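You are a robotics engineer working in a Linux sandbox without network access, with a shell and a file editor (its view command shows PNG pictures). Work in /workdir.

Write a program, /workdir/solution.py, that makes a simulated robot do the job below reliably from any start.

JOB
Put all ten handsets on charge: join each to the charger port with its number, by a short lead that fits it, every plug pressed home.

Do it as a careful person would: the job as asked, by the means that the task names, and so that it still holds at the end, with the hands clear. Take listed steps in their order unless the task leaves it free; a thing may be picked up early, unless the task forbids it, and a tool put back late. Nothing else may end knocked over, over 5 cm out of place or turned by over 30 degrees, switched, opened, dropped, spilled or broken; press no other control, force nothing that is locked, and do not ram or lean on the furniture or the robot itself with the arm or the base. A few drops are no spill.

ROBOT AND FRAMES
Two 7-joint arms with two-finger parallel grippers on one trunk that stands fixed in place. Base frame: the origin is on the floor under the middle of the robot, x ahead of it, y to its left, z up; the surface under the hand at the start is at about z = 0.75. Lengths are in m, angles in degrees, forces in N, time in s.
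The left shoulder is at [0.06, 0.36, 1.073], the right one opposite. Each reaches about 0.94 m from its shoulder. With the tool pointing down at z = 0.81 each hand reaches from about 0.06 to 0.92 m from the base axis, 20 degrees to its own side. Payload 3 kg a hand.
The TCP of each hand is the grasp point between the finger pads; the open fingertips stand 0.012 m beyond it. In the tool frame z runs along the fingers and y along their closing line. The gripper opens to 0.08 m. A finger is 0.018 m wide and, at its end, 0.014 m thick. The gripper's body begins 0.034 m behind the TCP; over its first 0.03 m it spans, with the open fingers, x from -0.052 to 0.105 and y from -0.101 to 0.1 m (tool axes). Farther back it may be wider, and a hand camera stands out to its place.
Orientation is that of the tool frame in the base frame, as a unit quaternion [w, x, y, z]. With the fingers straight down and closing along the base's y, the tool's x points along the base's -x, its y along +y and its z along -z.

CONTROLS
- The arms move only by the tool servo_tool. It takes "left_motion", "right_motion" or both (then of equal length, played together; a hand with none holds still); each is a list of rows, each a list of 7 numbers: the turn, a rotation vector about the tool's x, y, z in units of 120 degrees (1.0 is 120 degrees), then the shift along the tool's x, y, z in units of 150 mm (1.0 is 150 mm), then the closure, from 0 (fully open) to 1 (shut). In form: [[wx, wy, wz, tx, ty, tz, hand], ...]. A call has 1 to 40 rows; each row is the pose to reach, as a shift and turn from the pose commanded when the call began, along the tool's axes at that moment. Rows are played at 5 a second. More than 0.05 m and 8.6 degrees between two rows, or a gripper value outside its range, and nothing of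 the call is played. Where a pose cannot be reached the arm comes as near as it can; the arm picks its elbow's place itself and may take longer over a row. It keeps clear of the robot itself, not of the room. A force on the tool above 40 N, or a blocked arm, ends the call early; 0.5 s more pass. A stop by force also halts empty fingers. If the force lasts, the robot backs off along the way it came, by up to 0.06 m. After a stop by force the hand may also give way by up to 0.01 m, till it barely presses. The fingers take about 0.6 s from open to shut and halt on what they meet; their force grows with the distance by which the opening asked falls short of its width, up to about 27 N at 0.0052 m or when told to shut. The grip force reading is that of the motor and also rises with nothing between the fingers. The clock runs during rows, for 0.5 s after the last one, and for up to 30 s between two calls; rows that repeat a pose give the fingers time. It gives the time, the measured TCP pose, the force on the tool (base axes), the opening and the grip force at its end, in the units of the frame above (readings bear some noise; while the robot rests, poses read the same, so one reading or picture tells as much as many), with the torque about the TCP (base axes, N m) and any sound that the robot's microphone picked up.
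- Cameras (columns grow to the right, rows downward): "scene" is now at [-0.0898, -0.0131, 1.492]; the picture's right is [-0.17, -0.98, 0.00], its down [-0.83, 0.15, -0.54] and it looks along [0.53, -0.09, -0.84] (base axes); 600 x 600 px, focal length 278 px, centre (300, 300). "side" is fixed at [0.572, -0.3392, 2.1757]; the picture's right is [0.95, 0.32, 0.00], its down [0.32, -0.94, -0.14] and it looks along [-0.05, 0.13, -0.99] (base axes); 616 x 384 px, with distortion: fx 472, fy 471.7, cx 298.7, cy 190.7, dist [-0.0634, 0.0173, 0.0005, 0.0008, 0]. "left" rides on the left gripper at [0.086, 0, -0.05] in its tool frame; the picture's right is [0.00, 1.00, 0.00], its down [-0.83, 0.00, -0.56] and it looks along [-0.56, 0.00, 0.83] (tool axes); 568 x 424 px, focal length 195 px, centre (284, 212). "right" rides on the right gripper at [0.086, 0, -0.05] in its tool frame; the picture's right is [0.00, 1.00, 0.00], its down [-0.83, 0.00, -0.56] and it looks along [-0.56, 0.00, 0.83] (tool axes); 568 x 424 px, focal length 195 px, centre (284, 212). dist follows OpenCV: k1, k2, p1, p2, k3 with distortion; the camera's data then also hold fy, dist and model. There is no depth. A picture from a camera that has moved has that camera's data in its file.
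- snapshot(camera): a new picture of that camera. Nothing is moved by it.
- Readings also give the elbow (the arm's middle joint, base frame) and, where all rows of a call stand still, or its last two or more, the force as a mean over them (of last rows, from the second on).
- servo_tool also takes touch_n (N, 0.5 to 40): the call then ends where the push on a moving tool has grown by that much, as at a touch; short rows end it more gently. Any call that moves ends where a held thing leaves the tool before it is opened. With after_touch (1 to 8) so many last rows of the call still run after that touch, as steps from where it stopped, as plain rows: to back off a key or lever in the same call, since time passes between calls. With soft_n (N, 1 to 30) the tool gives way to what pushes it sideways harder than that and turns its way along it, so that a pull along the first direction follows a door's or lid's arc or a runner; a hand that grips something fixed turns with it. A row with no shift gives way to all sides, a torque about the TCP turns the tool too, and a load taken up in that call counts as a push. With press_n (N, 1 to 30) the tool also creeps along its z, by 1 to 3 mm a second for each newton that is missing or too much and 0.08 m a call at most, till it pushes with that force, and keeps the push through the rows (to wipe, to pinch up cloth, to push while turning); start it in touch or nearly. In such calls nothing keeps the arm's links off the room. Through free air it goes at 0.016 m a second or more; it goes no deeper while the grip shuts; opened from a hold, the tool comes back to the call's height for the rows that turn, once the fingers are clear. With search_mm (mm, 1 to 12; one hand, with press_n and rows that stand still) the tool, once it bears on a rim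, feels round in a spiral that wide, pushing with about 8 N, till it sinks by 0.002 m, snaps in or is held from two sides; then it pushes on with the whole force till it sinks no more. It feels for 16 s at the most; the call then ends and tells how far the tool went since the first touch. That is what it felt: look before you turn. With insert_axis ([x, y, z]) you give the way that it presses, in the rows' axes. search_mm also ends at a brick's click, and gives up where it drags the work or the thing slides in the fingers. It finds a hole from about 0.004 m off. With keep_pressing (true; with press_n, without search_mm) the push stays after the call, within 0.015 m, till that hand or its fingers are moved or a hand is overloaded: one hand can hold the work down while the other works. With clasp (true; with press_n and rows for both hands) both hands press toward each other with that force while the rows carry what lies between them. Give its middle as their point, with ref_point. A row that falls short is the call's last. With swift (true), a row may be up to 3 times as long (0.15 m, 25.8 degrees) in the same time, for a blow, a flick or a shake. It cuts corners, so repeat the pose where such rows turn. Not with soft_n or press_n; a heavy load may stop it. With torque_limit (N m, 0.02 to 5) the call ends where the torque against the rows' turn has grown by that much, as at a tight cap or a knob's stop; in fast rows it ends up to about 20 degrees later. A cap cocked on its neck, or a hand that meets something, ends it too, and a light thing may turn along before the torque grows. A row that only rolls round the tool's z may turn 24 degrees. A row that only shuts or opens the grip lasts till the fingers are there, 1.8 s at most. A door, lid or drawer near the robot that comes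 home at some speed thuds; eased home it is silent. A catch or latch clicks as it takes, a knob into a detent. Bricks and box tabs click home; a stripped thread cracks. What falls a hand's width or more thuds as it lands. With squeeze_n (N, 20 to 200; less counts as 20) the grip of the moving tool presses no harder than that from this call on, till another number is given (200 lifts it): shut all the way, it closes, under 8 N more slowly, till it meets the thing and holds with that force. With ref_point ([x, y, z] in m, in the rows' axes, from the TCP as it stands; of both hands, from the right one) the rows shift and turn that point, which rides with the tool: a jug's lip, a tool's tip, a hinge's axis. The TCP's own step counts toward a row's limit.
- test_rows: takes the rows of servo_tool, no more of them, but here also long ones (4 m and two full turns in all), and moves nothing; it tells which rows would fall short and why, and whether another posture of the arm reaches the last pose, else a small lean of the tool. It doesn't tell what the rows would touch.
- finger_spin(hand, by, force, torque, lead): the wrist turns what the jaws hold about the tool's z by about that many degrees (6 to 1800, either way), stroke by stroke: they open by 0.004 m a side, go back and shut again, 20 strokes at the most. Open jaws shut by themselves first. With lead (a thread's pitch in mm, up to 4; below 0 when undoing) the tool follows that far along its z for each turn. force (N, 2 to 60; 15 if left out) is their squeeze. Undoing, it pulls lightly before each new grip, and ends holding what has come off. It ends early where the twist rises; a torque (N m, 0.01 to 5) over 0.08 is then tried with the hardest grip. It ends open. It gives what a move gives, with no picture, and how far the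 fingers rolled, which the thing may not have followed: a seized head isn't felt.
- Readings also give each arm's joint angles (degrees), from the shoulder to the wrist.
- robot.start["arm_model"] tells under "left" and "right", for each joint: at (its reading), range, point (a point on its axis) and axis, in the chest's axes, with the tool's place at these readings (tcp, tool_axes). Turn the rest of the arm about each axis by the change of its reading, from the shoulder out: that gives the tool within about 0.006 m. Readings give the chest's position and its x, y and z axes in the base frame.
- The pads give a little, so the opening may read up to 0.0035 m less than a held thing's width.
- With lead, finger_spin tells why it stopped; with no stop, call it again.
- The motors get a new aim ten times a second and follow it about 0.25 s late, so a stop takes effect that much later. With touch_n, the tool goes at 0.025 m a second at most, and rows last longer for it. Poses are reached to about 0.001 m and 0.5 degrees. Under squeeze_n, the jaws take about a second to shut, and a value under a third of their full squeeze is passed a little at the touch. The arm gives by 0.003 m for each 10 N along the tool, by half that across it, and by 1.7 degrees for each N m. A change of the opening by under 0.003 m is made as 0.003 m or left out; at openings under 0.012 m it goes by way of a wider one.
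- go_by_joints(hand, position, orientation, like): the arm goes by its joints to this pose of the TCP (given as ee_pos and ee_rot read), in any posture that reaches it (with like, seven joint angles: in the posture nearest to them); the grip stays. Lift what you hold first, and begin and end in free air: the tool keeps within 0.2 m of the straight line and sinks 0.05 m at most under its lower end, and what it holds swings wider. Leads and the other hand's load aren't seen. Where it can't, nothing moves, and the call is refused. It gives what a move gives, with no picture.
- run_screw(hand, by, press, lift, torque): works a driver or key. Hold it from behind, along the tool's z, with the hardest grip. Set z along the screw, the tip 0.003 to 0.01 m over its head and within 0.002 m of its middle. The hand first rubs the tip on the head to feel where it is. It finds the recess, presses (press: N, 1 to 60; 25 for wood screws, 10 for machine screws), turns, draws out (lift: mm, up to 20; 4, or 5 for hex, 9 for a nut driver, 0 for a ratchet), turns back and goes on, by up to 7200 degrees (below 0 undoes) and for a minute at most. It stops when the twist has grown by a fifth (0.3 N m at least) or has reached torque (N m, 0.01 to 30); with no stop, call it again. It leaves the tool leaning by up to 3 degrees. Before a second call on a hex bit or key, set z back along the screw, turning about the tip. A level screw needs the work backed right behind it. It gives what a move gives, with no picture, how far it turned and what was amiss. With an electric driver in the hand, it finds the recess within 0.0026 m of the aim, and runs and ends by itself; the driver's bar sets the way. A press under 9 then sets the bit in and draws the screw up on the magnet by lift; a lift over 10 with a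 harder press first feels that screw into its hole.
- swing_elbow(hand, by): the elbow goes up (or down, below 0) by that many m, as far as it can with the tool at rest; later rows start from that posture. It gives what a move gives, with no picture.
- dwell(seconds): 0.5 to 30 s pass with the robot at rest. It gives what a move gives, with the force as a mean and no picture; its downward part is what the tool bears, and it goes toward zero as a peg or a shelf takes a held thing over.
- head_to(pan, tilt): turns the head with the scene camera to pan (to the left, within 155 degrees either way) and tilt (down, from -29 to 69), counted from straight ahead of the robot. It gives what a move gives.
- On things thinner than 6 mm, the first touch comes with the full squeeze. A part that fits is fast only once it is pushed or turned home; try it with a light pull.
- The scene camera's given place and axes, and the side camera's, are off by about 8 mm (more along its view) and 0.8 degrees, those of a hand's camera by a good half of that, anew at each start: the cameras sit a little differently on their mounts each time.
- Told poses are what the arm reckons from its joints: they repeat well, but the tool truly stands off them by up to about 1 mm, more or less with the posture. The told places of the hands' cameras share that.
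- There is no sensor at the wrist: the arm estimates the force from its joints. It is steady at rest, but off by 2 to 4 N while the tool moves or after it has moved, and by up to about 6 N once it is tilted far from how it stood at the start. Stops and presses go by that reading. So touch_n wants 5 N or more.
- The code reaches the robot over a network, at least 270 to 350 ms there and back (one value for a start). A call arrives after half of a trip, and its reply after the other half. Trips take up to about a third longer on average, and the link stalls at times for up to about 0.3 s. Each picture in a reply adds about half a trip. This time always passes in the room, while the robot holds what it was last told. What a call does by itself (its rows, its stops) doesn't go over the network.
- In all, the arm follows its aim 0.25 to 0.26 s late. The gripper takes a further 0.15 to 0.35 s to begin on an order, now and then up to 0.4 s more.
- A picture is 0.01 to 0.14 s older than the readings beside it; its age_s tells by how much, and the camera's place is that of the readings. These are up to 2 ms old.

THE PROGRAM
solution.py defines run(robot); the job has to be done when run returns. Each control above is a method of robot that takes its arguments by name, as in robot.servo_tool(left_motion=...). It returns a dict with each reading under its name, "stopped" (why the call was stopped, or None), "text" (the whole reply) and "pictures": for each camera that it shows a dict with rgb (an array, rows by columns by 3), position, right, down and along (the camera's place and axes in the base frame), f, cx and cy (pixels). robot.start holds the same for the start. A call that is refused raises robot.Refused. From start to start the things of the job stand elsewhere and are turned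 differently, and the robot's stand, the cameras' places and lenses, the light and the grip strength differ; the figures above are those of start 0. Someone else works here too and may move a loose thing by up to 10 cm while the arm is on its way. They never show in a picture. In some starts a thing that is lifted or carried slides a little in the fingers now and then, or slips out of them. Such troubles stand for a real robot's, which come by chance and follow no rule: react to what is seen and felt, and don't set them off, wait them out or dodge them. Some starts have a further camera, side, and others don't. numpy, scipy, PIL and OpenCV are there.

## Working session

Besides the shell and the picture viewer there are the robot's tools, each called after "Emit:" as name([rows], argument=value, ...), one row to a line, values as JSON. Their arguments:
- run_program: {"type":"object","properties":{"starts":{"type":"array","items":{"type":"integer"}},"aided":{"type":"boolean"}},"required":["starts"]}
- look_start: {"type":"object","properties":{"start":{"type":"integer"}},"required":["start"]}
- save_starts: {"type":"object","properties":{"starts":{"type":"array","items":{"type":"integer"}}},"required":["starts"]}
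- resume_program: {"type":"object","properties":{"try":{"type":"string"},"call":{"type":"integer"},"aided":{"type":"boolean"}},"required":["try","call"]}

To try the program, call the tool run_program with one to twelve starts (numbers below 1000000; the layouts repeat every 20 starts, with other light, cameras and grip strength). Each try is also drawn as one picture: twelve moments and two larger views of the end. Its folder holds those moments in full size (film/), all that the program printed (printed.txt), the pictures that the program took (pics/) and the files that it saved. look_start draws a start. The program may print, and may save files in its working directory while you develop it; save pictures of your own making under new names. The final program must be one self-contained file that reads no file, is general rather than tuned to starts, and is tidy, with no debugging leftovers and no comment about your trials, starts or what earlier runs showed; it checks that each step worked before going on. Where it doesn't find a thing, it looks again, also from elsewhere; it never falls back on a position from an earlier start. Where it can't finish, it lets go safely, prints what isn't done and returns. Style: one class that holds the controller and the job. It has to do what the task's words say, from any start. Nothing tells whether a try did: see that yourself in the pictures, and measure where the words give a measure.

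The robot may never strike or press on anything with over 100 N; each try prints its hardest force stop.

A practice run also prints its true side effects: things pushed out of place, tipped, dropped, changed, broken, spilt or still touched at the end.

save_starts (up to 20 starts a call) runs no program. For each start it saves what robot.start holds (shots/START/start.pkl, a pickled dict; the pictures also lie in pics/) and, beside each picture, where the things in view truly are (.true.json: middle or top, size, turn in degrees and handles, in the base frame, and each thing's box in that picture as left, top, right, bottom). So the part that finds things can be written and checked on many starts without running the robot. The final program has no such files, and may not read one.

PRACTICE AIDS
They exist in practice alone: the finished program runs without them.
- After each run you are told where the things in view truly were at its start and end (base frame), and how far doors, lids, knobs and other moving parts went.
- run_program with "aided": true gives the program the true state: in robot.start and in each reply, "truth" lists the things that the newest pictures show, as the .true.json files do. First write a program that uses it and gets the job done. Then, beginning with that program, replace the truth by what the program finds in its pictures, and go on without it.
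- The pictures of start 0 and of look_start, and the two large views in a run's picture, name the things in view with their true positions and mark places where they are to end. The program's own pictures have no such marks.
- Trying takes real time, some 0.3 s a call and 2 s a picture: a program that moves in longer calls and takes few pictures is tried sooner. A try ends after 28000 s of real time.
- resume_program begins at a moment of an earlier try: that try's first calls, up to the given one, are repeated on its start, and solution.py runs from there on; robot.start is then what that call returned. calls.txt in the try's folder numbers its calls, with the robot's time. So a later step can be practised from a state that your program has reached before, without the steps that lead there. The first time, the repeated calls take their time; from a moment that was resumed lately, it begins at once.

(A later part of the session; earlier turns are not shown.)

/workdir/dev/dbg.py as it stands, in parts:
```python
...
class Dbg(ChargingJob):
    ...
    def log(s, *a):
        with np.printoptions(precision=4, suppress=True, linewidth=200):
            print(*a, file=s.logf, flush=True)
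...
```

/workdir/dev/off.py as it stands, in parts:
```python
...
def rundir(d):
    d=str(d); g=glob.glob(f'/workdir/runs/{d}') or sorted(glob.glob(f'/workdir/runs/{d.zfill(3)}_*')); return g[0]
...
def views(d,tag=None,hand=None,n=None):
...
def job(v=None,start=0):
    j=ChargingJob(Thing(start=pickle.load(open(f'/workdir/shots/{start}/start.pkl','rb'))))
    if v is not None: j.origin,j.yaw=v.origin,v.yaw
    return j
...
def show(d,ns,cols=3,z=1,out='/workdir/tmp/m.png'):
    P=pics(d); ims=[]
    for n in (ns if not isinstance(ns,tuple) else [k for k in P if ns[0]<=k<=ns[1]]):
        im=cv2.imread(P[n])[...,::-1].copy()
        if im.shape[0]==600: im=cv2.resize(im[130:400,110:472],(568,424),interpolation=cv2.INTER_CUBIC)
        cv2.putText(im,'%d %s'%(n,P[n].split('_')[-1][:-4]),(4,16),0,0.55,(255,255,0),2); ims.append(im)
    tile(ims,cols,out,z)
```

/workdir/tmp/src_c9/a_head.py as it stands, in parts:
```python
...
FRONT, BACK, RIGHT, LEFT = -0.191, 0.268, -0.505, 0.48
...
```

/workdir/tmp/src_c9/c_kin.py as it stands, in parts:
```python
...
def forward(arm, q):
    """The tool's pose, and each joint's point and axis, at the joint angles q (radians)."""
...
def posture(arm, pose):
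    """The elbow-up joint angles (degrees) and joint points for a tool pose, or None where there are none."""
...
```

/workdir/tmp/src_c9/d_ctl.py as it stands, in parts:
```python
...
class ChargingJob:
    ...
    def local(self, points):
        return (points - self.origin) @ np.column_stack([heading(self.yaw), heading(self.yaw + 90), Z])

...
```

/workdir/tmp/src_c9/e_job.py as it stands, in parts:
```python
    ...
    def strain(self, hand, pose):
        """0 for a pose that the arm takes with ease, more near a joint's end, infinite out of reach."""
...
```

```bash
cd /workdir && sed -n '/^#508 /,/^#527 /p' runs/027_start6/log.txt | cut -c1-230 | grep -v snaps; echo; sed -n '/^#688 /,/^#703 /p' runs/027_start6/log.txt | cut -c1-230| grep -v snaps; echo; sed -n '/^#378 /,/^#385 /p' runs/027_start17/log.txt | cut -c1-230;  sed -n '/^#827 /,/^#833 /p' runs/027_start17/log.txt | cut -c1-230; python3 -c "
import pickle;s=pickle.load(open('shots/0/start.pkl','rb'));print(s['arm_model']['left']['range'],s['arm_model']['right']['range'])"
```

```text
<< find_free_end <b black 0.89 (0.2564,0.0310) 200 c34> [None None]
>> pick [left <b black 0.89 (0.2564,0.0310) 200 c34> 0.900]
>>> look_closely [left <b black 0.89 (0.2564,0.0310) 200 c34> <>]
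#509 t=1125.9 r=1877 servo left_=7 | p=[0.255, 0.0304, 1.0597] w=0.0321 F=[-1.1, 0.7, 0.2] q=[23, -34, 34, 148, 21, 63, 63] 
#510 t=1127.7 r=1878 go_by hand=left | p=[0.2546, 0.0303, 1.0593] w=0.0321 F=[0.1, -0.2, 1.7] q=[49, -29, 10, 149, 6, 60, 76] 
#511 t=1129.4 r=1879 servo left_=5 | p=[0.2539, 0.0314, 0.8388] w=0.0321 F=[-1.2, -0.4, 1.1] q=[45, 3, 14, 159, -1, 19, 81] 
<<< look_closely <b black 0.78 (0.2568,0.0314) 200 c10> [None None]
#513 t=1131.9 r=1881 servo left_=4 | p=[0.2555, 0.0307, 0.7831] w=0.0200 F=[-2.2, -0.5, 0.1] q=[48, 15, 8, 157, -13, 9, 90] 
#514 t=1134.1 r=1882 servo touch=14 left_=7 | p=[0.2555, 0.0305, 0.7632] w=0.0200 F=[-0.9, -2.0, 0.7] q=[52, 19, 4, 156, -16, 5, 91] 
#515 t=1135.5 r=1883 servo left_=1 | p=[0.2553, 0.0306, 0.7632] w=0.0119 F=[-0.9, -2.0, 0.6] q=[52, 19, 4, 156, -16, 5, 91] 
<< pick True [<held black face [-0.0017  0.      0.0092] w 0.0119> None]
#516 t=1140.8 r=1891 servo left_=19 | p=[0.341, 0.0571, 0.8856] w=0.0119 F=[-0.5, -0.2, 0.9] q=[-50, 38, 66, 164, -46, -14, -36] 
>> hand_over [left]
#517 t=1143.8 r=1894 go_by hand=right | p=[0.3414, -0.0166, 1.0603] w=0.0321 F=[1.8, -1.2, 1.1] q=[57, -27, -10, 157, 61, 28, -93] 
#518 t=1146.2 r=1897 servo right=8 | p=[0.3407, 0.0236, 0.9058] w=0.0321 F=[2.0, 1.4, 0.2] q=[66, 2, -14, 148, 106, 27, -136] 
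#519 t=1147.5 r=1898 servo touch=10 right=3 | p=[0.3413, 0.0327, 0.8971] w=0.0321 F=[2.0, -1.2, 0.2] q=[66, 4, -13, 146, 107, 27, -137] 
#520 t=1148.9 r=1899 servo right=1 | p=[0.3413, 0.0324, 0.897] w=0.0121 F=[1.9, -1.4, 0.1] q=[66, 4, -13, 146, 107, 27, -137] 
#521 t=1150.3 r=1900 servo left_=1 | p=[0.3412, 0.0573, 0.8857] w=0.0319 F=[-1.4, -0.1, 1.1] q=[-50, 38, 66, 164, -46, -14, -36] 
#522 t=1152.3 r=1902 servo left_=6 | p=[0.3404, 0.0822, 0.8866] w=0.0319 F=[-0.9, -0.7, 2.0] q=[-60, 42, 74, 169, -32, -10, -52] STOP  4 (left hand): the arm was blocked (arm near the robot's body)
!!! SETBACK in hand_over stopped in row 4 (left hand): the arm was blocked (arm near the robot's body); the commanded pose is now the measured one
> recover [<slot 2>]
#523 t=1153.3 r=1903 servo left_=1 | p=[0.3403, 0.0811, 0.8868] w=0.0319 F=[-2.5, -0.3, -0.1] q=[-60, 41, 74, 169, -32, -10, -52] 
#524 t=1156.0 r=1905 servo left_=5 | p=[0.3408, 0.0816, 0.8867] w=0.0319 F=[-1.7, -1.4, 0.4] q=[-61, 42, 77, 170, -20, -10, -62] STOP  1 (left hand): the arm was blocked (arm near the robot's body)
#525 t=1157.6 r=1907 servo left_=4 | p=[0.3443, 0.0786, 1.0599] w=0.0319 F=[-0.8, -1.1, -0.6] q=[-95, 54, 123, 166, -17, 22, -44] 
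#526 t=1162.5 r=1913 go_by hand=left | p=[0.3596, 0.3999, 1.4004] w=0.0319 F=[-0.3, 0.4, 0.3] q=[-5, -34, -2, 101, -1, 113, -56] 
>> set_down [right <slot 2>]
#527 t=1164.8 r=1916 servo right=8 | p=[0.3061, 0.0991, 0.8702] w=0.0121 F=[3.1, -1.4, 0.6] q=[70, 13, -8, 138, 121, 24, -143] 

#688 t=1501.6 r=2383 servo left_=4 | p=[0.3218, 0.0781, 0.7823] w=0.0211 F=[-0.3, -0.1, 0.9] q=[38, 15, 7, 157, -11, 9, -14] 
#689 t=1503.7 r=2385 servo touch=14 left_=7 | p=[0.3213, 0.0777, 0.7639] w=0.0211 F=[-0.5, -1.0, 0.9] q=[40, 19, 4, 156, -13, 6, -13] 
#690 t=1505.1 r=2386 servo left_=1 | p=[0.3211, 0.0779, 0.7639] w=0.0121 F=[-0.4, -0.9, -0.3] q=[41, 19, 3, 156, -13, 5, -12] 
<< pick True [<held white face [-0.0019  0.      0.0107] w 0.0121> None]
#691 t=1510.8 r=2394 servo left_=11 | p=[0.3702, 0.0209, 0.9433] w=0.0121 F=[-1.2, -1.1, 1.8] q=[-48, 51, 79, 166, -4, -33, -62] 
>> hand_over [left]
#692 t=1513.3 r=2396 go_by hand=right | p=[0.3835, -0.0267, 1.0606] w=0.0321 F=[0.6, -0.7, 0.0] q=[38, -18, 1, 144, 39, 48, -91] 
#693 t=1515.5 r=2398 servo right=7 | p=[0.3769, -0.0063, 0.9685] w=0.0321 F=[1.5, 1.0, 0.2] q=[41, -7, 3, 147, 50, 35, -101] 
#694 t=1516.9 r=2399 servo touch=10 right=3 | p=[0.3756, 0.0002, 0.9593] w=0.0321 F=[1.6, -0.4, 1.2] q=[42, -5, 3, 146, 52, 34, -103] 
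#695 t=1518.2 r=2400 servo right=1 | p=[0.3755, 0.0, 0.9592] w=0.0121 F=[1.0, -0.2, 1.1] q=[42, -5, 3, 146, 52, 34, -103] 
#696 t=1519.6 r=2401 servo left_=1 | p=[0.37, 0.0209, 0.9433] w=0.0319 F=[-2.5, -0.4, 0.7] q=[-48, 51, 79, 166, -4, -33, -62] 
#697 t=1522.2 r=2404 servo left_=6 | p=[0.3555, 0.0775, 0.9494] w=0.0319 F=[-1.4, 0.2, 0.5] q=[-64, 46, 79, 174, -24, -29, -51] STOP  5 (left hand): the arm was blocked (arm near the robot's body) left hand out of reach, approache
!!! SETBACK in hand_over stopped in row 5 (left hand): the arm was blocked (arm near the robot's body); the commanded pose is now the measured one
> recover [<slot 3>]
#698 t=1523.2 r=2404 servo left_=1 | p=[0.3555, 0.0775, 0.9494] w=0.0319 F=[-1.5, 0.4, 0.3] q=[-64, 46, 79, 174, -24, -29, -51] 
#699 t=1524.2 r=2405 servo left_=5 | p=[0.3555, 0.0775, 0.9494] w=0.0319 F=[-1.5, 0.3, 0.4] q=[-64, 46, 79, 174, -24, -29, -51]  left hand out of reach, approached as far as the arm can: row 1 (row 1: the arm would meet the robot'
#700 t=1525.2 r=2406 servo left_=4 | p=[0.3555, 0.0775, 0.9494] w=0.0319 F=[-1.5, 0.5, 0.4] q=[-64, 46, 79, 174, -24, -29, -51]  left hand out of reach, approached as far as the arm can: row 1 (row 1: the arm would meet the robot'
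#701 t=1526.2 r=2407 servo left_=3 | p=[0.3555, 0.0775, 0.9494] w=0.0319 F=[-1.5, 0.4, 0.3] q=[-64, 46, 79, 174, -24, -29, -51]  left hand out of reach, approached as far as the arm can: row 1 (row 1: the arm would meet the robot'
#702 t=1527.2 r=2408 servo left_=4 | p=[0.3555, 0.0775, 0.9494] w=0.0319 F=[-1.6, 0.4, 0.4] q=[-64, 46, 79, 174, -24, -29, -51]  left hand out of reach, approached as far as the arm can: row 1 (row 1: the arm would meet the robot'
#703 t=1532.0 r=2413 go_by hand=left | p=[0.3597, 0.3991, 1.4002] w=0.0319 F=[0.3, -0.1, 0.8] q=[-5, -34, -1, 101, -1, 113, -56] 

#378 t=853.5 r=1381 servo right=4 | p=[0.5385, -0.4811, 0.7824] w=0.0254 F=[-1.0, -1.5, 0.7] q=[-12, 24, -2, 137, 4, 19, 104] 
#379 t=855.8 r=1383 servo touch=14 right=7 | p=[0.5366, -0.4814, 0.7632] w=0.0254 F=[0.0, -0.2, 0.3] q=[-9, 27, -4, 137, 6, 16, 103] 
#380 t=857.2 r=1384 servo right=1 | p=[0.5365, -0.4814, 0.7633] w=0.0152 F=[0.1, -0.1, 0.2] q=[-9, 27, -4, 137, 6, 16, 103] 
<<< pick True [None <held wide face [-0.0013  0.      0.0093] w 0.0152>]
<< take_lead 7 [None <held wide face [-0.0013  0.      0.0093] w 0.0152>]
#381 t=865.8 r=1401 servo right=37 | p=[0.3418, -0.187, 1.1498] w=0.0155 F=[0.5, -1.8, 0.3] q=[49, -57, -26, 157, 6, 60, 0] STOP  37 (right hand): the arm was blocked
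!!! SETBACK in plug_in_wide stopped in row 37 (right hand): the arm was blocked; the commanded pose is now the measured one
> recover [<slot 5>]
#382 t=866.9 r=1404 servo left_=1 | p=[0.3597, 0.4007, 1.4] w=0.0320 F=[1.5, -0.9, -1.1] q=[-5, -34, -2, 101, -1, 113, -56] 
>> set_down [right <slot 5>]
#383 t=870.7 r=1411 servo right=15 | p=[0.3173, 0.1301, 1.0699] w=0.0155 F=[-0.4, -0.8, 1.3] q=[72, 1, -9, 117, 0, 61, -18] 
#384 t=872.5 r=1414 go_by hand=right | p=[0.3176, 0.1297, 1.0697] w=0.0155 F=[-0.1, -0.5, 1.0] q=[72, 1, -10, 118, 0, 61, -18] 
#385 t=875.8 r=1419 servo right=12 | p=[0.3172, -0.0501, 0.7876] w=0.0155 F=[-0.4, 0.2, 1.4] q=[62, 15, -8, 154, 12, 11, -39] 
#827 t=1963.5 r=3171 servo right=4 | p=[0.5007, -0.4933, 0.7829] w=0.0294 F=[0.1, -1.3, 1.2] q=[-10, 21, -5, 143, 8, 16, 106] 
#828 t=1965.8 r=3172 servo touch=14 right=7 | p=[0.5012, -0.4934, 0.7631] w=0.0294 F=[0.5, -0.8, 3.0] q=[-8, 25, -7, 142, 12, 13, 103] 
#829 t=1967.2 r=3173 servo right=1 | p=[0.5012, -0.4935, 0.7632] w=0.0155 F=[0.5, -0.8, 2.9] q=[-8, 25, -7, 142, 12, 13, 103] 
<<< pick True [None <held wide face [-0.0021  0.      0.0092] w 0.0155>]
<< take_lead False [None <held wide face [-0.0021  0.      0.0092] w 0.0155>]
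#830 t=1974.9 r=3183 servo right=33 | p=[0.3385, -0.2465, 1.1566] w=0.0155 F=[1.0, -0.8, 0.8] q=[42, -61, -28, 156, 3, 70, 6] STOP  33 (right hand): the arm was blocked
!!! SETBACK in plug_in_wide stopped in row 33 (right hand): the arm was blocked; the commanded pose is now the measured one
> recover [<slot 1>]
#831 t=1976.0 r=3184 servo left_=1 | p=[0.3598, 0.3999, 1.4] w=0.0323 F=[3.7, -1.1, -3.2] q=[-5, -34, -2, 101, -1, 113, -56] 
>> set_down [right <slot 1>]
#832 t=1980.5 r=3193 servo right=18 | p=[0.3167, 0.1305, 1.0714] w=0.0155 F=[0.2, -0.4, 1.9] q=[71, 1, -8, 117, 0, 62, -18] 
#833 t=1982.2 r=3196 go_by hand=right | p=[0.3168, 0.1301, 1.0712] w=0.0155 F=[-0.3, 0.0, 1.5] q=[71, 1, -8, 118, 0, 61, -18] 
[[-164.0, 164.0], [-99.0, 99.0], [-164.0, 164.0], [6.0, 174.0], [-164.0, 164.0], [-33.0, 179.0], [-209.0, 119.0]] [[-164.0, 164.0], [-99.0, 99.0], [-164.0, 164.0], [6.0, 174.0], [-164.0, 164.0], [-33.0, 179.0], [-209.0, 119.0]]
```

```bash
cd /workdir && cat > tmp/q.py <<'E'
exec(open('/workdir/dev/off.py').read())
j=job(None,17)
for q in ([49,-57,-26,157,6,60,0],[42,-61,-28,156,3,70,6]):
    p,R,pts,ax=forward(j.arms['right'],np.radians(q)); print(p,R[:,2]); print(pts)
    print(posture(j.arms['right'],(p,R))[0])
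import re
for f in sorted(glob.glob('/workdir/runs/0[12]*/log.txt')):
    prev=''
    for l in open(f):
        if 'blocked' in l and l[0]=='#': print(f[14:-8],l[:190].rstrip())
E
python3 tmp/q.py; grep -n "blocked" runs/027_start17/calls.txt | head -3; sed -n 1,3p runs/027_start17/calls.txt; python3 -c "
import pickle;s=pickle.load(open('shots/17/start.pkl','rb'));print(s.keys())"
```

```text
[ 0.3416 -0.187   1.1488] [ 0.0017  0.5252 -0.851 ]
[[ 0.06   -0.36    1.0731]
 [ 0.06   -0.36    1.0731]
 [-0.1139 -0.56    1.2452]
 [-0.0601 -0.5532  1.3074]
 [ 0.264  -0.3314  1.3028]
 [ 0.264  -0.3314  1.3028]
 [ 0.3414 -0.2395  1.2339]]
[ 23.5677 -50.7314  -5.61   155.6428  27.8421  66.1073 -18.4484]
[ 0.3349 -0.2453  1.1506] [-0.0236  0.491  -0.8709]
[[ 0.06   -0.36    1.0731]
 [ 0.06   -0.36    1.0731]
 [-0.1454 -0.545   1.2263]
 [-0.0932 -0.5501  1.29  ]
 [ 0.2594 -0.3789  1.315 ]
 [ 0.2594 -0.3789  1.315 ]
 [ 0.3373 -0.2945  1.2376]]
[ 14.5918 -53.1778  -7.5059 154.8254  23.9882  75.5104 -13.9037]
019_start12 #814 t=1950.1 r=2478 servo right=6 | p=[0.4251, -0.0435, 1.0778] w=0.0320 F=[-1.0, 0.1, -1.6] q=[-77, 52, 109, 150, -25, 26, -41] STOP  5 (right hand): the arm was blocked
019_start12 #816 t=1952.6 r=2482 servo right=5 | p=[0.4245, -0.0482, 1.084] w=0.0260 F=[-0.6, -0.9, -1.6] q=[-78, 53, 110, 150, -25, 28, -41] STOP  2 (right hand): the arm was blocked (forearm on someth
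019_start3 #527 t=1280.0 r=1621 servo right=30 | p=[0.3524, -0.0235, 1.0652] w=0.0160 F=[-1.9, 0.0, -1.8] q=[-76, 56, 111, 157, -43, 25, -12] STOP  30 (right hand): the arm was blocked (forearm on some
019_start3 #529 t=1284.3 r=1630 servo right=22 | p=[0.3509, -0.0111, 1.0761] w=0.0160 F=[-1.6, 2.2, -2.1] q=[-74, 55, 112, 155, -42, 26, -11] STOP  3 (right hand): the arm was blocked (forearm on somet
019_start3 #531 t=1289.5 r=1641 servo right=5 | p=[0.348, -0.0077, 1.0906] w=0.0260 F=[-1.1, 0.6, -0.7] q=[-73, 56, 115, 154, -41, 28, -10] STOP  3 (right hand): the arm was blocked (forearm on somethi
019_start3 #587 t=1427.0 r=1822 servo right=20 | p=[0.3187, -0.0766, 1.0815] w=0.0152 F=[-1.1, 0.9, -0.7] q=[-75, 61, 126, 151, -43, 66, -30] STOP  16 (right hand): the arm was blocked (forearm on some
019_start3 #594 t=1442.5 r=1861 servo right=10 | p=[0.3031, -0.1414, 1.0947] w=0.0262 F=[-1.5, 1.1, -2.2] q=[-92, 54, 142, 151, -31, 78, 3] STOP  3 (right hand): the arm was blocked (forearm on somethi
019_start3 #605 t=1469.2 r=1893 servo right=19 | p=[0.3301, -0.0712, 1.0794] w=0.0152 F=[-1.6, 1.8, -1.8] q=[-84, 54, 129, 154, -34, 52, -24] STOP  17 (right hand): the arm was blocked (forearm on some
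019_start3 #607 t=1472.7 r=1898 servo right=21 | p=[0.3308, -0.0701, 1.1009] w=0.0152 F=[-2.0, 3.1, -1.7] q=[-84, 55, 131, 152, -33, 56, -24] STOP  5 (right hand): the arm was blocked
019_start3 #609 t=1477.3 r=1907 servo right=5 | p=[0.3303, -0.0724, 1.1105] w=0.0262 F=[-1.9, 0.9, -0.7] q=[-85, 55, 132, 151, -31, 57, -25] STOP  3 (right hand): the arm was blocked (forearm on someth
022_start1 #203 t=512.4 r=774 servo right=34 | p=[0.326, -0.1906, 1.0743] w=0.0150 F=[0.6, 0.2, -3.4] q=[45, -57, -26, 168, 7, 52, -7] STOP  31 (right hand): the arm was blocked
027_start17 #381 t=865.8 r=1401 servo right=37 | p=[0.3418, -0.187, 1.1498] w=0.0155 F=[0.5, -1.8, 0.3] q=[49, -57, -26, 157, 6, 60, 0] STOP  37 (right hand): the arm was blocked
027_start17 #830 t=1974.9 r=3183 servo right=33 | p=[0.3385, -0.2465, 1.1566] w=0.0155 F=[1.0, -0.8, 0.8] q=[42, -61, -28, 156, 3, 70, 6] STOP  33 (right hand): the arm was blocked
027_start6 #522 t=1152.3 r=1902 servo left_=6 | p=[0.3404, 0.0822, 0.8866] w=0.0319 F=[-0.9, -0.7, 2.0] q=[-60, 42, 74, 169, -32, -10, -52] STOP  4 (left hand): the arm was blocked (arm near the robot'
027_start6 #524 t=1156.0 r=1905 servo left_=5 | p=[0.3408, 0.0816, 0.8867] w=0.0319 F=[-1.7, -1.4, 0.4] q=[-61, 42, 77, 170, -20, -10, -62] STOP  1 (left hand): the arm was blocked (arm near the robot'
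027_start6 #697 t=1522.2 r=2404 servo left_=6 | p=[0.3555, 0.0775, 0.9494] w=0.0319 F=[-1.4, 0.2, 0.5] q=[-64, 46, 79, 174, -24, -29, -51] STOP  5 (left hand): the arm was blocked (arm near the robot's
1 2.6 s servo_tool
2 2.9 s snapshot
3 3.5 s snapshot
dict_keys(['stopped', 'text', 't', 'left_ee_pos', 'left_ee_rot', 'left_force', 'left_wrist_torque', 'left_gripper_width', 'left_finger_force', 'left_joint angles', 'left_elbow', 'right_ee_pos', 'right_ee_rot', 'right_force', 'right_wrist_torque', 'right_gripper_width', 'right_finger_force', 'right_joint angles', 'right_elbow', 'chest position', 'chest axes', 'head pan, tilt', 'pictures', 'arm_model'])
```

View /workdir/runs/027_start17/film.png

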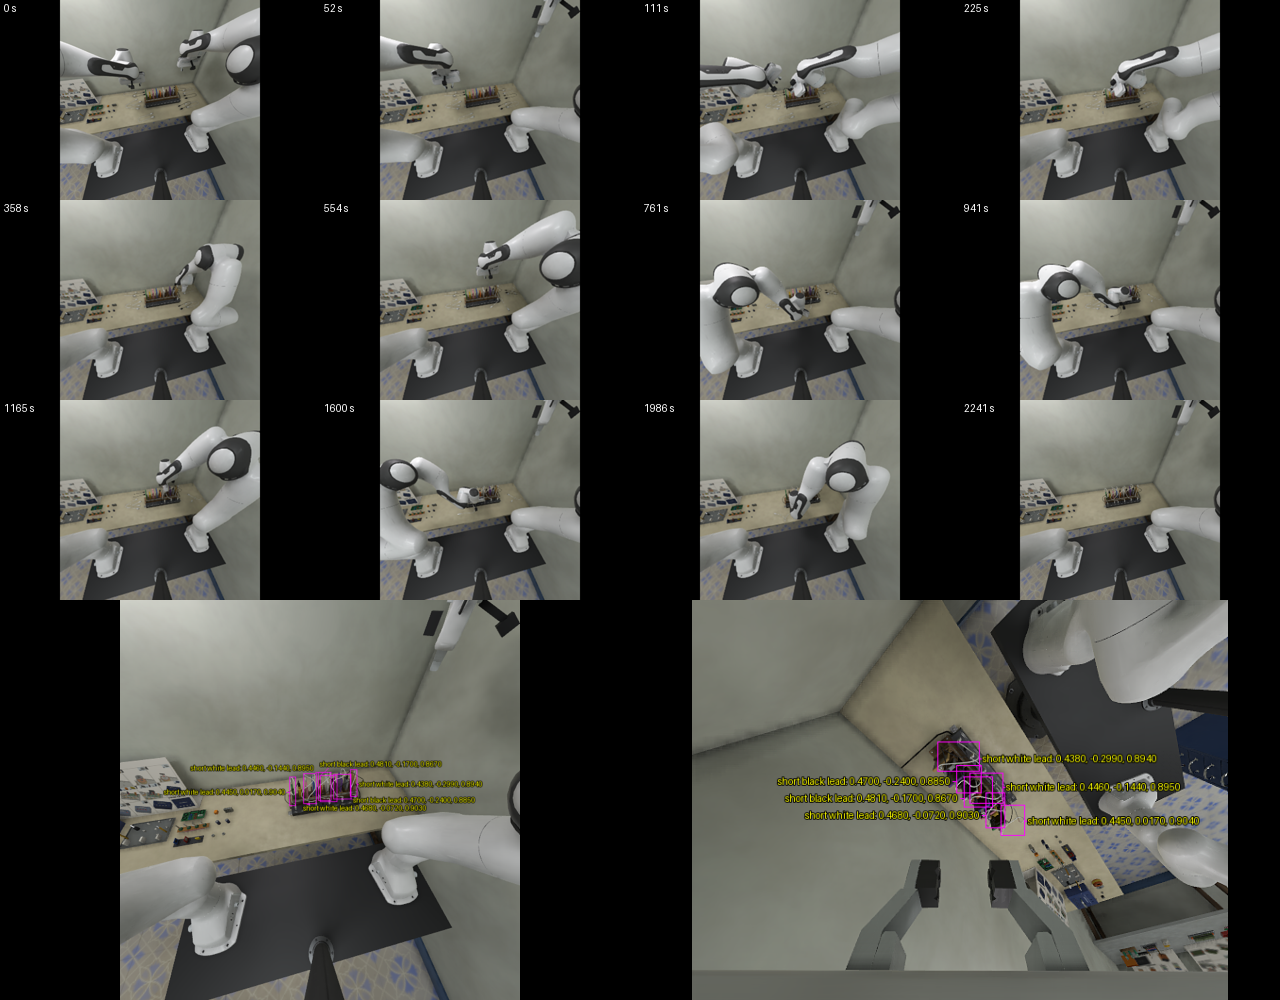

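```bash
cd /workdir && cat > tmp/q.py <<'E'
exec(open('/workdir/dev/off.py').read())
import re,ast
def calls(run):
    for l in open(rundir(run)+'/log.txt'):
        m=re.match(r'#(\d+) t=\S+ r=\d+ (\w+) (.*?)\| p=(\[.*?\]) w=(\S+) F=\[.*?\] q=(\[.*?\])',l)
        if m: yield int(m[1]),m[2],'right' if 'right' in m[3] else 'left',np.array(eval(m[4])),float(m[5]),np.array(eval(m[6])),l
        else: yield None,l,None,None,None,None,l
if __name__=='__main__':
  for run in ('027_start6','027_start17','027_start11','027_start13'):
    v=views(run,n=26)[0]; j=job(v,int(run.split('start')[1])); out=[]; el=[]
    C=list(calls(run))
    for i,(n,c,h,p,w,q,l) in enumerate(C):
        if c.startswith('>> hand_over [left]') and C[i-1][0]:
            n,c,h,p,w,q,l=C[i-1]
            if p[2]>1: continue
            P,R,_,_=forward(j.arms['left'],np.radians(q)); away=(P+R@[0.025,0,-0.06],R)
            f=posture(j.arms['left'],away); f0=posture(j.arms['left'],(P,R))
            r=[x for x in C[i:i+9] if x[0] and x[2]=='left'][1]
            out.append('#%d q4 %d/%d/%d->%d q6 %d/%d st %.1f %.1f%s'%(n,q[3],f0[0][3],f[0][3],r[5][3],q[5],f[0][5],j.strain('left',(P,R)),j.strain('left',away),' STOP' if 'STOP' in r[6] else ''))
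        elif n and h=='right':
            pts=forward(j.arms['right'],np.radians(q))[2]
            el.append((round(j.local(pts[2:4])[:,1].min()-RIGHT,3),n))
    print(run,*out,sep='\n  '); print(sorted(el)[:12])
E
cp tmp/q.py dev/calls.py; python3 tmp/q.py
```

```text
027_start6
  #96 q4 132/131/144->139 q6 -19/-20 st 0.0 0.0
  #149 q4 124/123/136->138 q6 -19/-21 st 0.0 0.1
  #221 q4 147/139/160->161 q6 66/-55 st 0.2 inf
  #279 q4 138/138/149->149 q6 -21/-21 st 0.0 0.1
  #347 q4 151/150/160->161 q6 41/40 st 0.0 0.4
  #434 q4 138/137/148->149 q6 28/29 st 0.0 0.0
  #516 q4 164/156/164->169 q6 -14/31 st 0.0 0.8 STOP
  #546 q4 157/156/164->165 q6 40/33 st 0.0 0.7
  #619 q4 151/150/158->156 q6 37/32 st 0.0 0.2
  #691 q4 166/154/162->174 q6 -33/29 st 0.0 0.6 STOP
  #723 q4 155/154/163->166 q6 36/29 st 0.0 0.6
  #864 q4 159/159/165->163 q6 41/37 st 0.2 0.8
[(np.float64(0.086), 599), (np.float64(0.093), 201), (np.float64(0.096), 414), (np.float64(0.101), 76), (np.float64(0.104), 495), (np.float64(0.108), 671), (np.float64(0.108), 845), (np.float64(0.113), 593), (np.float64(0.113), 598), (np.float64(0.114), 327), (np.float64(0.119), 259), (np.float64(0.122), 129)]
027_start17
  #83 q4 132/131/144->140 q6 -18/-19 st 0.0 0.0
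  #132 q4 124/123/136->137 q6 -19/-21 st 0.0 0.1
  #231 q4 147/139/160->161 q6 66/-54 st 0.2 inf
  #320 q4 138/138/149->126 q6 -22/-22 st 0.1 0.2
  #340 q4 138/138/150->147 q6 -22/-22 st 0.0 0.1
  #429 q4 151/150/160->161 q6 41/40 st 0.0 0.4
  #502 q4 139/138/149->149 q6 29/30 st 0.0 0.0
  #589 q4 157/156/164->166 q6 36/31 st 0.0 0.8
  #648 q4 151/150/158->156 q6 35/31 st 0.0 0.2
  #720 q4 157/154/163->168 q6 45/27 st 0.0 0.6
  #788 q4 156/154/163->167 q6 38/27 st 0.0 0.7
  #911 q4 159/159/165->162 q6 41/37 st 0.2 0.8
[(np.float64(0.108), 381), (np.float64(0.118), 830), (np.float64(0.122), 52), (np.float64(0.124), 53), (np.float64(0.141), 211), (np.float64(0.147), 112), (np.float64(0.147), 409), (np.float64(0.155), 570), (np.float64(0.155), 700), (np.float64(0.161), 628), (np.float64(0.161), 858), (np.float64(0.166), 205)]
027_start11
  #96 q4 122/121/134->134 q6 -14/-16 st 0.0 0.0
  #149 q4 114/112/126->128 q6 -14/-17 st 0.0 0.0
  #230 q4 139/131/143->153 q6 66/39 st 0.3 0.4
  #291 q4 135/134/146->144 q6 -20/-21 st 0.0 0.0
  #375 q4 141/140/151->152 q6 34/35 st 0.0 0.0
  #466 q4 146/129/142->156 q6 -19/10 st 0.0 0.0
  #586 q4 156/155/164->166 q6 44/43 st 0.0 0.8
  #655 q4 147/147/157->157 q6 35/35 st 0.0 0.0
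  #713 q4 152/152/161->163 q6 38/36 st 0.0 0.4
  #780 q4 157/156/163->162 q6 38/34 st 0.0 0.7
[(np.float64(0.168), 353), (np.float64(0.17), 566), (np.float64(0.178), 760), (np.float64(0.189), 129), (np.float64(0.19), 352), (np.float64(0.191), 347), (np.float64(0.193), 560), (np.float64(0.193), 565), (np.float64(0.197), 269), (np.float64(0.197), 446), (np.float64(0.2), 74), (np.float64(0.2), 210)]
027_start13
  #112 q4 115/111/117->129 q6 -14/-25 st 0.0 0.5
  #166 q4 102/101/117->118 q6 -8/-12 st 0.0 0.0
  #232 q4 101/100/116->117 q6 -8/-12 st 0.0 0.0
  #309 q4 128/118/127->138 q6 -5/22 st 0.0 0.0
  #383 q4 124/122/126->136 q6 -14/-21 st 0.0 0.1
  #456 q4 139/129/137->146 q6 -6/31 st 0.0 0.0
  #530 q4 133/119/132->145 q6 -26/30 st 0.0 0.0
  #586 q4 148/142/150->157 q6 -26/48 st 0.0 0.0
  #658 q4 137/137/147->150 q6 36/41 st 0.0 0.0
  #731 q4 150/140/147->158 q6 -15/50 st 0.0 0.0
  #812 q4 153/152/161->162 q6 32/23 st 0.0 0.5
[(np.float64(0.255), 86), (np.float64(0.255), 140), (np.float64(0.258), 87), (np.float64(0.258), 510), (np.float64(0.263), 638), (np.float64(0.263), 711), (np.float64(0.264), 141), (np.float64(0.267), 287), (np.float64(0.267), 792), (np.float64(0.269), 88), (np.float64(0.269), 89), (np.float64(0.269), 142)]
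```

```bash
cd /workdir && for r in $(ls runs | grep -E "^02[2-7]_"); do dev/lg.sh $r 100 2>/dev/null | grep -E "\[[0-9R]+\.[0-9]" | sed "s/^/$r /"; done > tmp/ins.txt; python3 - <<'E'
import re,collections
C=collections.defaultdict(list)
for l in open('/workdir/tmp/ins.txt'):
    A=re.findall(r'\[(R?)(\d+\.\d)([^\]]*)\]',l); kind='wide' if float(A[0][1])<850 else 'black' if float(A[0][1])<912 else 'white'
    n=sum(a[0]=='' for a in A); ok='+' in A[-1][2]
    C[kind].append((n,ok,A[-1][0]))
    if n>1: print(l[:9],l.split()[0][9:],l.split()[1],kind,re.findall(r' w\d\d\d',l),' '.join('%s%s%s'%a+';' for a in A)[:200])
for k,v in C.items(): print(k,sorted(collections.Counter(v).items()))
E
```

```text
022_start 1 #157 wide [] 0.3596, -0.316, 1.0606; 0.3, -0.2, 0.6;
022_start 1 #167 wide [] 0.3476, -0.2432, 1.1119; 0.0, 1.6, -1.1; 805.6 -3,0,-5; R805.2; 806.2 -2,-0,-1; R805.7;
022_start 1 #203 wide [] 0.326, -0.1906, 1.0743; 0.6, 0.2, -3.4;
022_start 1 #224 wide [' w074'] 0.3523, -0.0049, 1.0852; 0.9, 0.7, 2.7; 808.1+;
022_start 1 442 white [' w112', ' w112'] 917.0 -3,6,-20; R916.5; 926.3 0,5,-6; R914.1; 927.1 -0,1,-5; R926.6;
022_start 1 #494 wide [] 0.3487, -0.1682, 1.1121; 806.8+;
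022_start 1 #515 wide [] 0.3476, -0.1706, 1.1127; 810.9 4,-2,-5; 812.9 2,10,-2; 811.4 2,-2,-0;
022_start 1 539 wide [' w154', ' w074'] 802.0 -2,0,-6; R801.6; 807.8 -2,1,-0; R807.5; 807.6 -2,1,0; R806.8;
022_start 2 #216 wide [] 0.3959, -0.0796, 1.1133; 805.2+;
022_start 2 #231 wide [] 0.3983, -0.0822, 1.1141; 0.8, -2.2, 0.4; 806.2+;
022_start 2 #255 wide [] 0.3975, -0.0805, 1.1138; 1.3, -2.9, -1.5; 809.6 4,1,-7; R807.2+;
022_start 2 #271 wide [] 0.3975, -0.081, 1.1138; 0.1, -3.2, -1.3; 808.5+;
022_start 2 #295 wide [] 0.3954, -0.0796, 1.1134; 0.7, -3.4, -1.5; 811.0+;
022_start 2 #310 wide [] 0.398, -0.0803, 1.1139; 1.6, -3.9, -0.6; 810.7+;
022_start 2 808 black [' w072', ' w068'] 902.5 -7,-0,-3; R901.4; 905.0 6,0,0; R904.3; 904.7 -4,3,0; R904.6;
022_start 2 #860 wide [] 0.3966, 0.1102, 1.1135; 0.4, -1.2, -2.3; 803.5+;
022_start 2 #881 wide [] 0.3965, 0.1095, 1.1143; 1.3, -2.8, -1.6; 806.3+;
022_start 2 #917 wide [] 0.395, 0.1094, 1.1142; 1.7, -2.5, -2.2; 807.9+;
022_start 2 #938 wide [] 0.395, 0.1091, 1.1142; 1.2, -2.0, -2.6; 814.0 0,-2,-5; 815.4 -1,-2,-3; 813.8 -3,-0,-2;
022_start 2 #954 wide [] 0.3619, -0.0629, 0.7886; 2.2, -2.9, 0.2;
022_start 2 #999 wide [] 0.3964, 0.1096, 1.1142; 2.0, -3.3, -1.9; 805.0+;
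022_start 2 #1020 wide [] 0.3966, 0.1105, 1.1135; 1.4, -2.8, -2.4; 807.0+;
022_start 4 335 wide [' w151', ' w073'] 804.4 -2,0,-5; R803.5; 810.4 -4,0,-0; R809.6; 808.8 5,-2,-1; R808.6;
022_start 4 472 black [' w073', ' w071'] 895.2 3,1,-12; R886.8; 887.2 -4,-5,0; R886.1; 886.2 5,-2,0; R886.0;
022_start 4 #508 wide [] 0.308, 0.0154, 1.0601; 0.0, 1.9, -1.8;
022_start 4 #524 wide [] 0.3467, -0.0537, 1.1121; 0.5, 0.7, -0.4; 806.7+;
022_start 4 #547 wide [] 0.3469, -0.0559, 1.1139; 0.0, -0.3, -0.8; 816.5 2,-2,-2; 820.6 -2,6,2;
022_start 4 #560 wide [] 0.3132, -0.1145, 0.798; 0.7, -1.3, 0.0;
026_start 10 #614 wide [] 0.3311, 0.0786, 0.7702; 0.2, 0.3, 1.5;
026_start 10 623 black [' w101', ' w103'] 901.1 -8,-0,-3; R900.0; 900.6 -5,3,-4; R895.5+;
026_start 13 #373 wide [] 0.4367, -0.0256, 1.1072; 800.3+;
026_start 13 383 black [' w102', ' w102'] 904.3 2,5,-3; R889.2; 885.7 4,-3,0; 890.3 5,-3,-1; 885.7 5,0,0; 892.4 5,-2,-0; 886.5 -2,-6,0;
026_start 13 #549 wide [] 0.4162, -0.1422, 0.8943; 0.9, 1.8, -0.1;
026_start 6 #116 wide [] 0.3153, -0.0779, 0.8812; 0.7, 0.6, -0.6;
026_start 7 631 black [' w099', ' w099'] 903.9 5,2,-3; R901.4; 902.2 -2,-5,0; 901.9 7,2,-3; R900.8; 897.0 6,-2,0; 901.8 4,-0,-2; R900.9; 894.2 -3,-6,0;
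026_start 7 #703 wide [] 0.3381, 0.0249, 1.1073; 797.8+;
027_start 13 158 white [' w109', ' w112'] 928.3 2,-4,-2; R925.1; 924.9 -4,-7,-2; 913.1 -0,10,-12; 915.2 3,7,-5; 921.4 1,8,-4; R913.6; 920.3 -5,-1,-1; 915.9 -3,-1,-1; 915.4 -2,7,-4;
027_start 13 #341 wide [] 0.4822, 0.0801, 0.8257; 1.1, 1.5, 0.2;
027_start 17 #381 wide [] 0.3418, -0.187, 1.1498; 0.5, -1.8, 0.3;
027_start 17 712 white [' w116', ' w116'] 931.2 -6,-3,-3; 926.3 2,-4,-7; R921.1; 916.5 -9,-5,-1; 914.5 1,-7,-10; 916.3 -10,-3,0; 914.9 -4,-5,-10; 914.6 -4,-5,-1; 914.2 -7,-9,-3;
027_start 17 #830 wide [] 0.3385, -0.2465, 1.1566; 1.0, -0.8, 0.8;
027_start 17 903 white [' w125', ' w125'] 932.3 -5,2,-2; 915.6 0,-9,-16; 928.6 2,-0,-2; R923.9+;
027_start 6 #768 wide [] 0.3912, 0.1391, 1.0997; 0.9, -0.9, 0.3;
027_start 6 #806 wide [] 0.3077, -0.0376, 0.9597; 0.6, -0.8, -2.3;
wide [((1, False, ''), 13), ((1, True, ''), 80), ((1, True, 'R'), 8), ((2, False, ''), 13), ((2, True, ''), 4), ((3, False, 'R'), 2), ((3, True, ''), 11), ((3, True, 'R'), 1), ((4, False, ''), 2), ((4, False, 'R'), 1), ((5, False, ''), 1)]
black [((1, False, 'R'), 1), ((1, True, ''), 35), ((1, True, 'R'), 1), ((2, True, 'R'), 1), ((3, False, 'R'), 2), ((6, False, ''), 2)]
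white [((1, True, ''), 40), ((1, True, 'R'), 5), ((3, False, 'R'), 1), ((3, True, 'R'), 1), ((8, False, ''), 2)]
```

```bash
cd /workdir && grep -E "^[<>]+ (scan|choose|fetch|look_cl)" runs/027_start11/log.txt | sed -n '/0.608[0-9],0.00/,$p' | head -30 | cut -c1-250; cat tmp/x3.py; python3 tmp/x3.py 027_start11 485 556
```

```text
<<<< scan [<w wide 0.92 (0.5203,0.0649) 287 c18> <w white 0.90 (0.5453,0.0783) 289 c56> <b wide 0.87 (0.6084,0.0075) 301 c25> <b black edge 0.86 (0.6390,0.0286) 300 c56> <w white 0.80 (0.5526,0.1268) 327 c21> <w wide 0.66 (0.5172,0.1275) 341 c8>] [No
<<< choose_plug <w wide 0.66 (0.5172,0.1275) 341 c8> [None None]
>>> fetch [<w wide 0.66 (0.5172,0.1275) 341 c8> right]
>>>> look_closely [left <w wide 0.66 (0.5172,0.1275) 341 c8> <>]
<<<< look_closely <w wide 0.72 (0.5183,0.1264) 341 c21> [None None]
>>>> scan [front]
<<<< scan [<w wide 0.79 (0.3114,-0.0311) 288 c43>] [None None]
>>> choose_plug [white]
<<< choose_plug <w wide 0.79 (0.3114,-0.0311) 288 c43> [None None]
>>>> look_closely [right <w wide 0.79 (0.3114,-0.0311) 288 c43> <>]
<<<< look_closely <w wide 0.81 (0.3101,-0.0319) 287 c7> [None None]
>>> look_closely [left <w white 0.87 (0.3433,-0.0746) 87 c44> <>]
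<<< look_closely <w white 0.85 (0.3424,-0.0772) 86 c8> [None None]
>>> choose_plug [black]
>>>> scan [front 0]
<<<< scan [] [None None]
>>>> scan [left back 0]
<<<< scan [<w wide 0.92 (0.5208,0.0648) 288 c56> <w white 0.90 (0.5450,0.0795) 287 c56> <b wide 0.87 (0.6080,0.0082) 301 c56> <b black edge 0.85 (0.6395,0.0286) 300 c56>] [None None]
<<< choose_plug <b wide 0.87 (0.6080,0.0082) 301 c56> [None None]
>>> fetch [<b wide 0.87 (0.6080,0.0082) 301 c56> right]
>>>> look_closely [left <b wide 0.87 (0.6080,0.0082) 301 c56> <>]
<<<< look_closely <b wide 0.87 (0.6080,0.0082) 301 c56> [None None]
>>>> scan [left back]
<<<< scan [<w wide 0.88 (0.5011,0.0973) 329 c6> <w white 0.86 (0.5104,0.1571) 334 c8>] [None None]
>>> choose_plug [black]
>>>> scan [left front 0]
<<<< scan [<w white edge 0.92 (0.5081,0.1575) 336 c56> <w wide 0.79 (0.5013,0.0973) 330 c56>] [None None]
>>>> scan [right back 0]
<<<< scan [<w wide 0.84 (0.5361,-0.4940) 99 c56> <w white 0.78 (0.5777,-0.4872) 99 c56>] [None None]
>>>> scan [right front 0]
exec(open('/workdir/dev/off.py').read())
# x3.py run lo hi [tags] : plan views with detections
run=sys.argv[1]; lo,hi=int(sys.argv[2]),int(sys.argv[3]); tag=sys.argv[4] if len(sys.argv)>4 else 'scan'
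s=int(run.split('start')[1])%20; ims=[]
for v in views(run,tag):
    if not lo<=v.n<=hi: continue
    j=job(v,s); e=j.local(v.p)
    low,high=(max(FRONT-0.02,e[0]-0.2),e[1]-0.27),(min(BACK,max(FRONT-0.02,e[0]-0.2)+0.28),e[1]+0.27)
    P=j.plugs_in(v,low,high,shapes_of(COLOURS))
    if P: im=draw(P[0].plan,P,1.0)
    else:
        c=np.array([j.place(a,b,0) for a in (low[0],high[0]) for b in (low[1],high[1])]); im=plan_view(v,c.min(0),c.max(0),0.754,0.001).rgb
    cv2.putText(im,'%d v%.2f'%(v.n,e[1]),(4,16),0,0.55,(255,255,0),2); ims.append(im)
tile(ims[:15],3)
```

View /workdir/tmp/m.png

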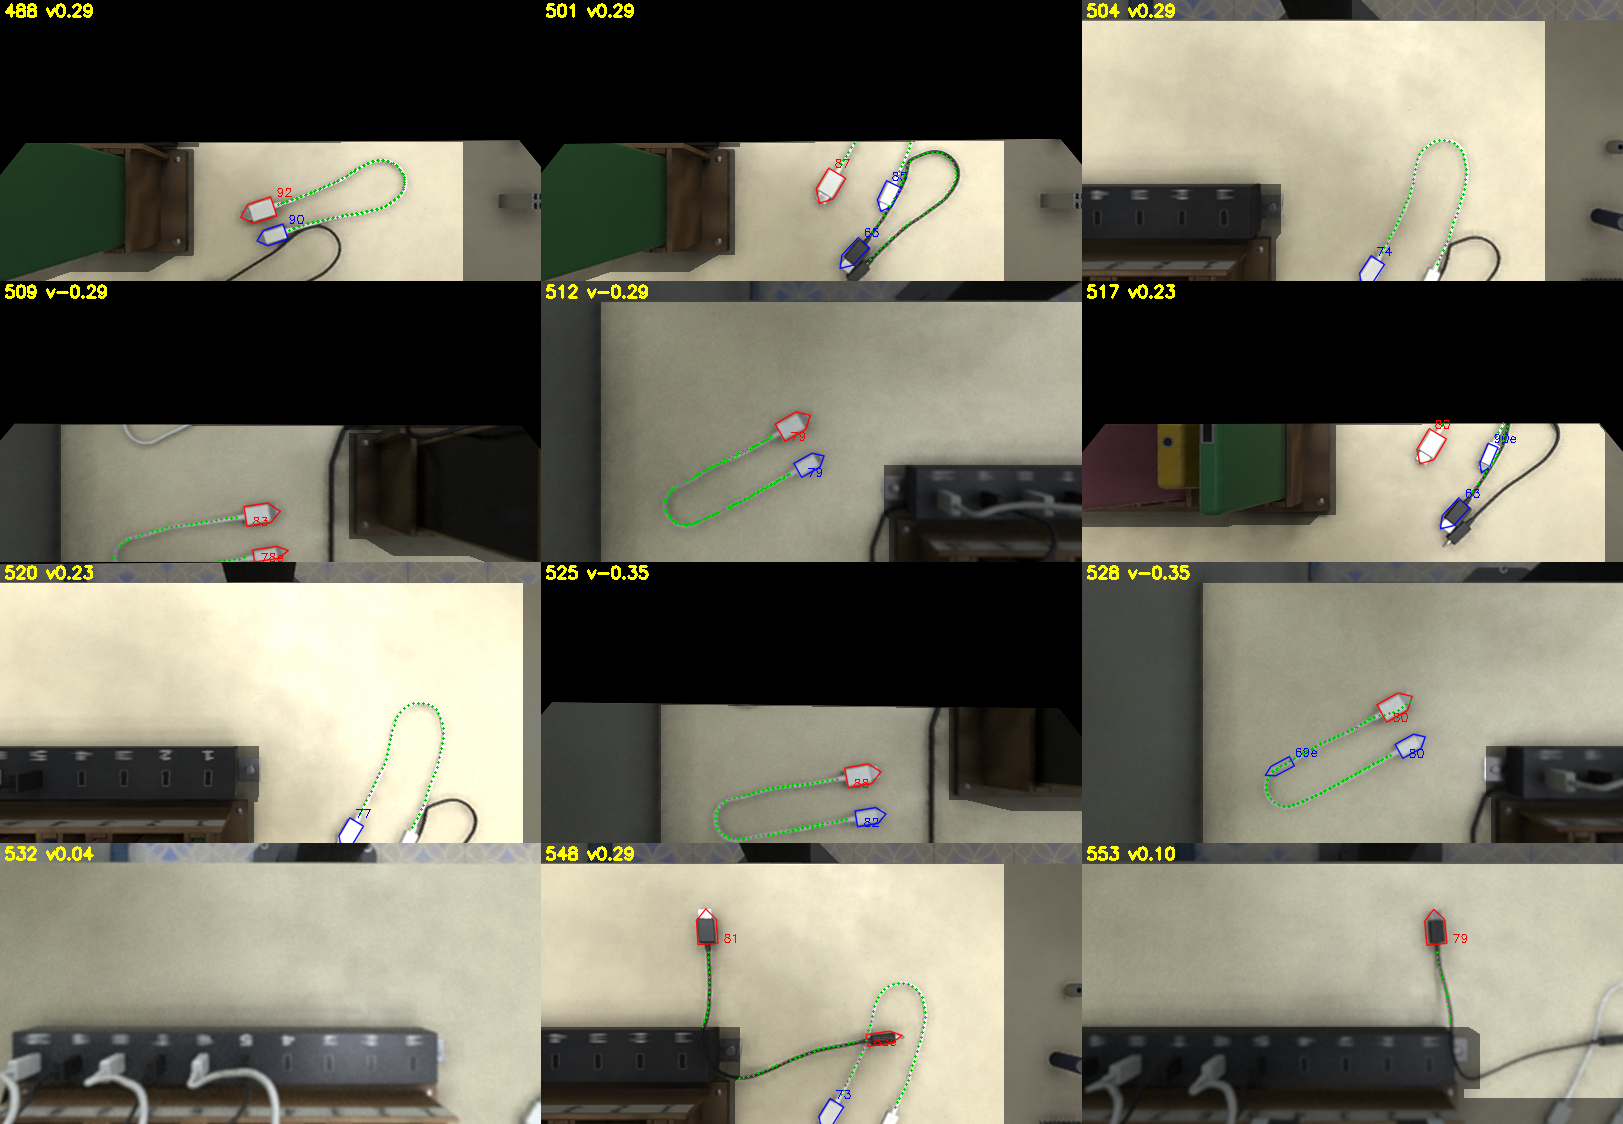

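```bash
cd /workdir && sed -n '/^#532 /,/^#548 /p' runs/027_start11/log.txt | cut -c1-200 | grep -v snaps; python3 - <<'E'
exec(open('/workdir/dev/off.py').read())
show('027_start11',(533,560),3,0.9)
E
```

```text
<<<< scan [] [None None]
<<< choose_plug <b black 0.63 (0.5677,0.1202) 318 c17> [None None]
>>> fetch [<b black 0.63 (0.5677,0.1202) 318 c17> right]
>>>> look_closely [right <b black 0.63 (0.5677,0.1202) 318 c17> <>]
#533 t=1224.5 r=1951 servo right=3 | p=[0.4152, -0.1641, 1.0596] w=0.0322 F=[-1.2, -0.8, -2.7] q=[19, -13, 5, 132, 10, 79, 21] 
#534 t=1229.7 r=1954 go_by hand=right | p=[0.5602, 0.1284, 1.0599] w=0.0322 F=[-1.6, -2.3, -1.5] q=[36, 36, 11, 66, -2, 87, -155] 
#535 t=1231.8 r=1955 servo right=5 | p=[0.56, 0.1291, 0.8429] w=0.0322 F=[-1.4, -1.0, -1.6] q=[36, 48, 10, 79, -4, 62, -155] 
<<<< look_closely <b black 0.63 (0.5677,0.1202) 318 c17> [None None]
#537 t=1234.9 r=1957 servo right=4 | p=[0.5596, 0.1282, 0.7883] w=0.0562 F=[1.0, 2.2, -2.7] q=[38, 53, 8, 78, -3, 58, -156] 
#538 t=1237.2 r=1959 servo touch=14 right=7 | p=[0.5603, 0.1286, 0.7668] w=0.0562 F=[0.3, 1.0, -1.0] q=[38, 56, 8, 77, -4, 56, -156] 
#539 t=1239.2 r=1960 servo right=1 | p=[0.5602, 0.1287, 0.767] w=0.0333 F=[0.6, 1.2, -1.0] q=[38, 56, 8, 77, -4, 56, -156] 
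#540 t=1246.9 r=1970 servo right=28 | p=[0.3323, 0.1749, 1.0653] w=0.0333 F=[0.1, 1.3, -1.8] q=[49, 5, 14, 116, 4, 50, -25] 
#541 t=1250.2 r=1974 servo right=12 | p=[0.3056, -0.0255, 0.7888] w=0.0333 F=[-0.1, 1.6, -1.5] q=[37, 18, 19, 155, 24, -1, -54] 
#542 t=1251.9 r=1976 servo touch=14 right=4 | p=[0.3074, -0.0248, 0.7696] w=0.0333 F=[-1.0, 2.1, 1.3] q=[38, 22, 18, 154, 24, -4, -55] 
#543 t=1253.5 r=1977 servo right=1 | p=[0.3076, -0.025, 0.7697] w=0.0462 F=[-0.7, 1.9, 1.5] q=[38, 22, 18, 154, 24, -4, -55] 
>>>> scan [left front]
#544 t=1255.8 r=1980 servo right=7 | p=[0.3085, -0.0248, 1.0601] w=0.0462 F=[-0.2, 0.7, -1.8] q=[39, -27, 13, 149, 15, 49, -43] 
#545 t=1258.3 r=1981 go_by hand=right | p=[0.3601, -0.4006, 1.4001] w=0.0462 F=[-1.6, 1.3, -1.0] q=[-5, -34, -2, 101, -1, 113, -57] 
#546 t=1261.4 r=1983 go_by hand=left | p=[0.4353, 0.0865, 1.0599] w=0.0318 F=[-2.1, -1.4, -0.6] q=[24, -4, 8, 122, 11, 79, 28] 
#547 t=1263.0 r=1983 servo left_=3 | p=[0.436, 0.0863, 0.9337] w=0.0318 F=[-0.5, -0.6, -0.1] q=[24, 6, 9, 130, 11, 61, 26] 
```

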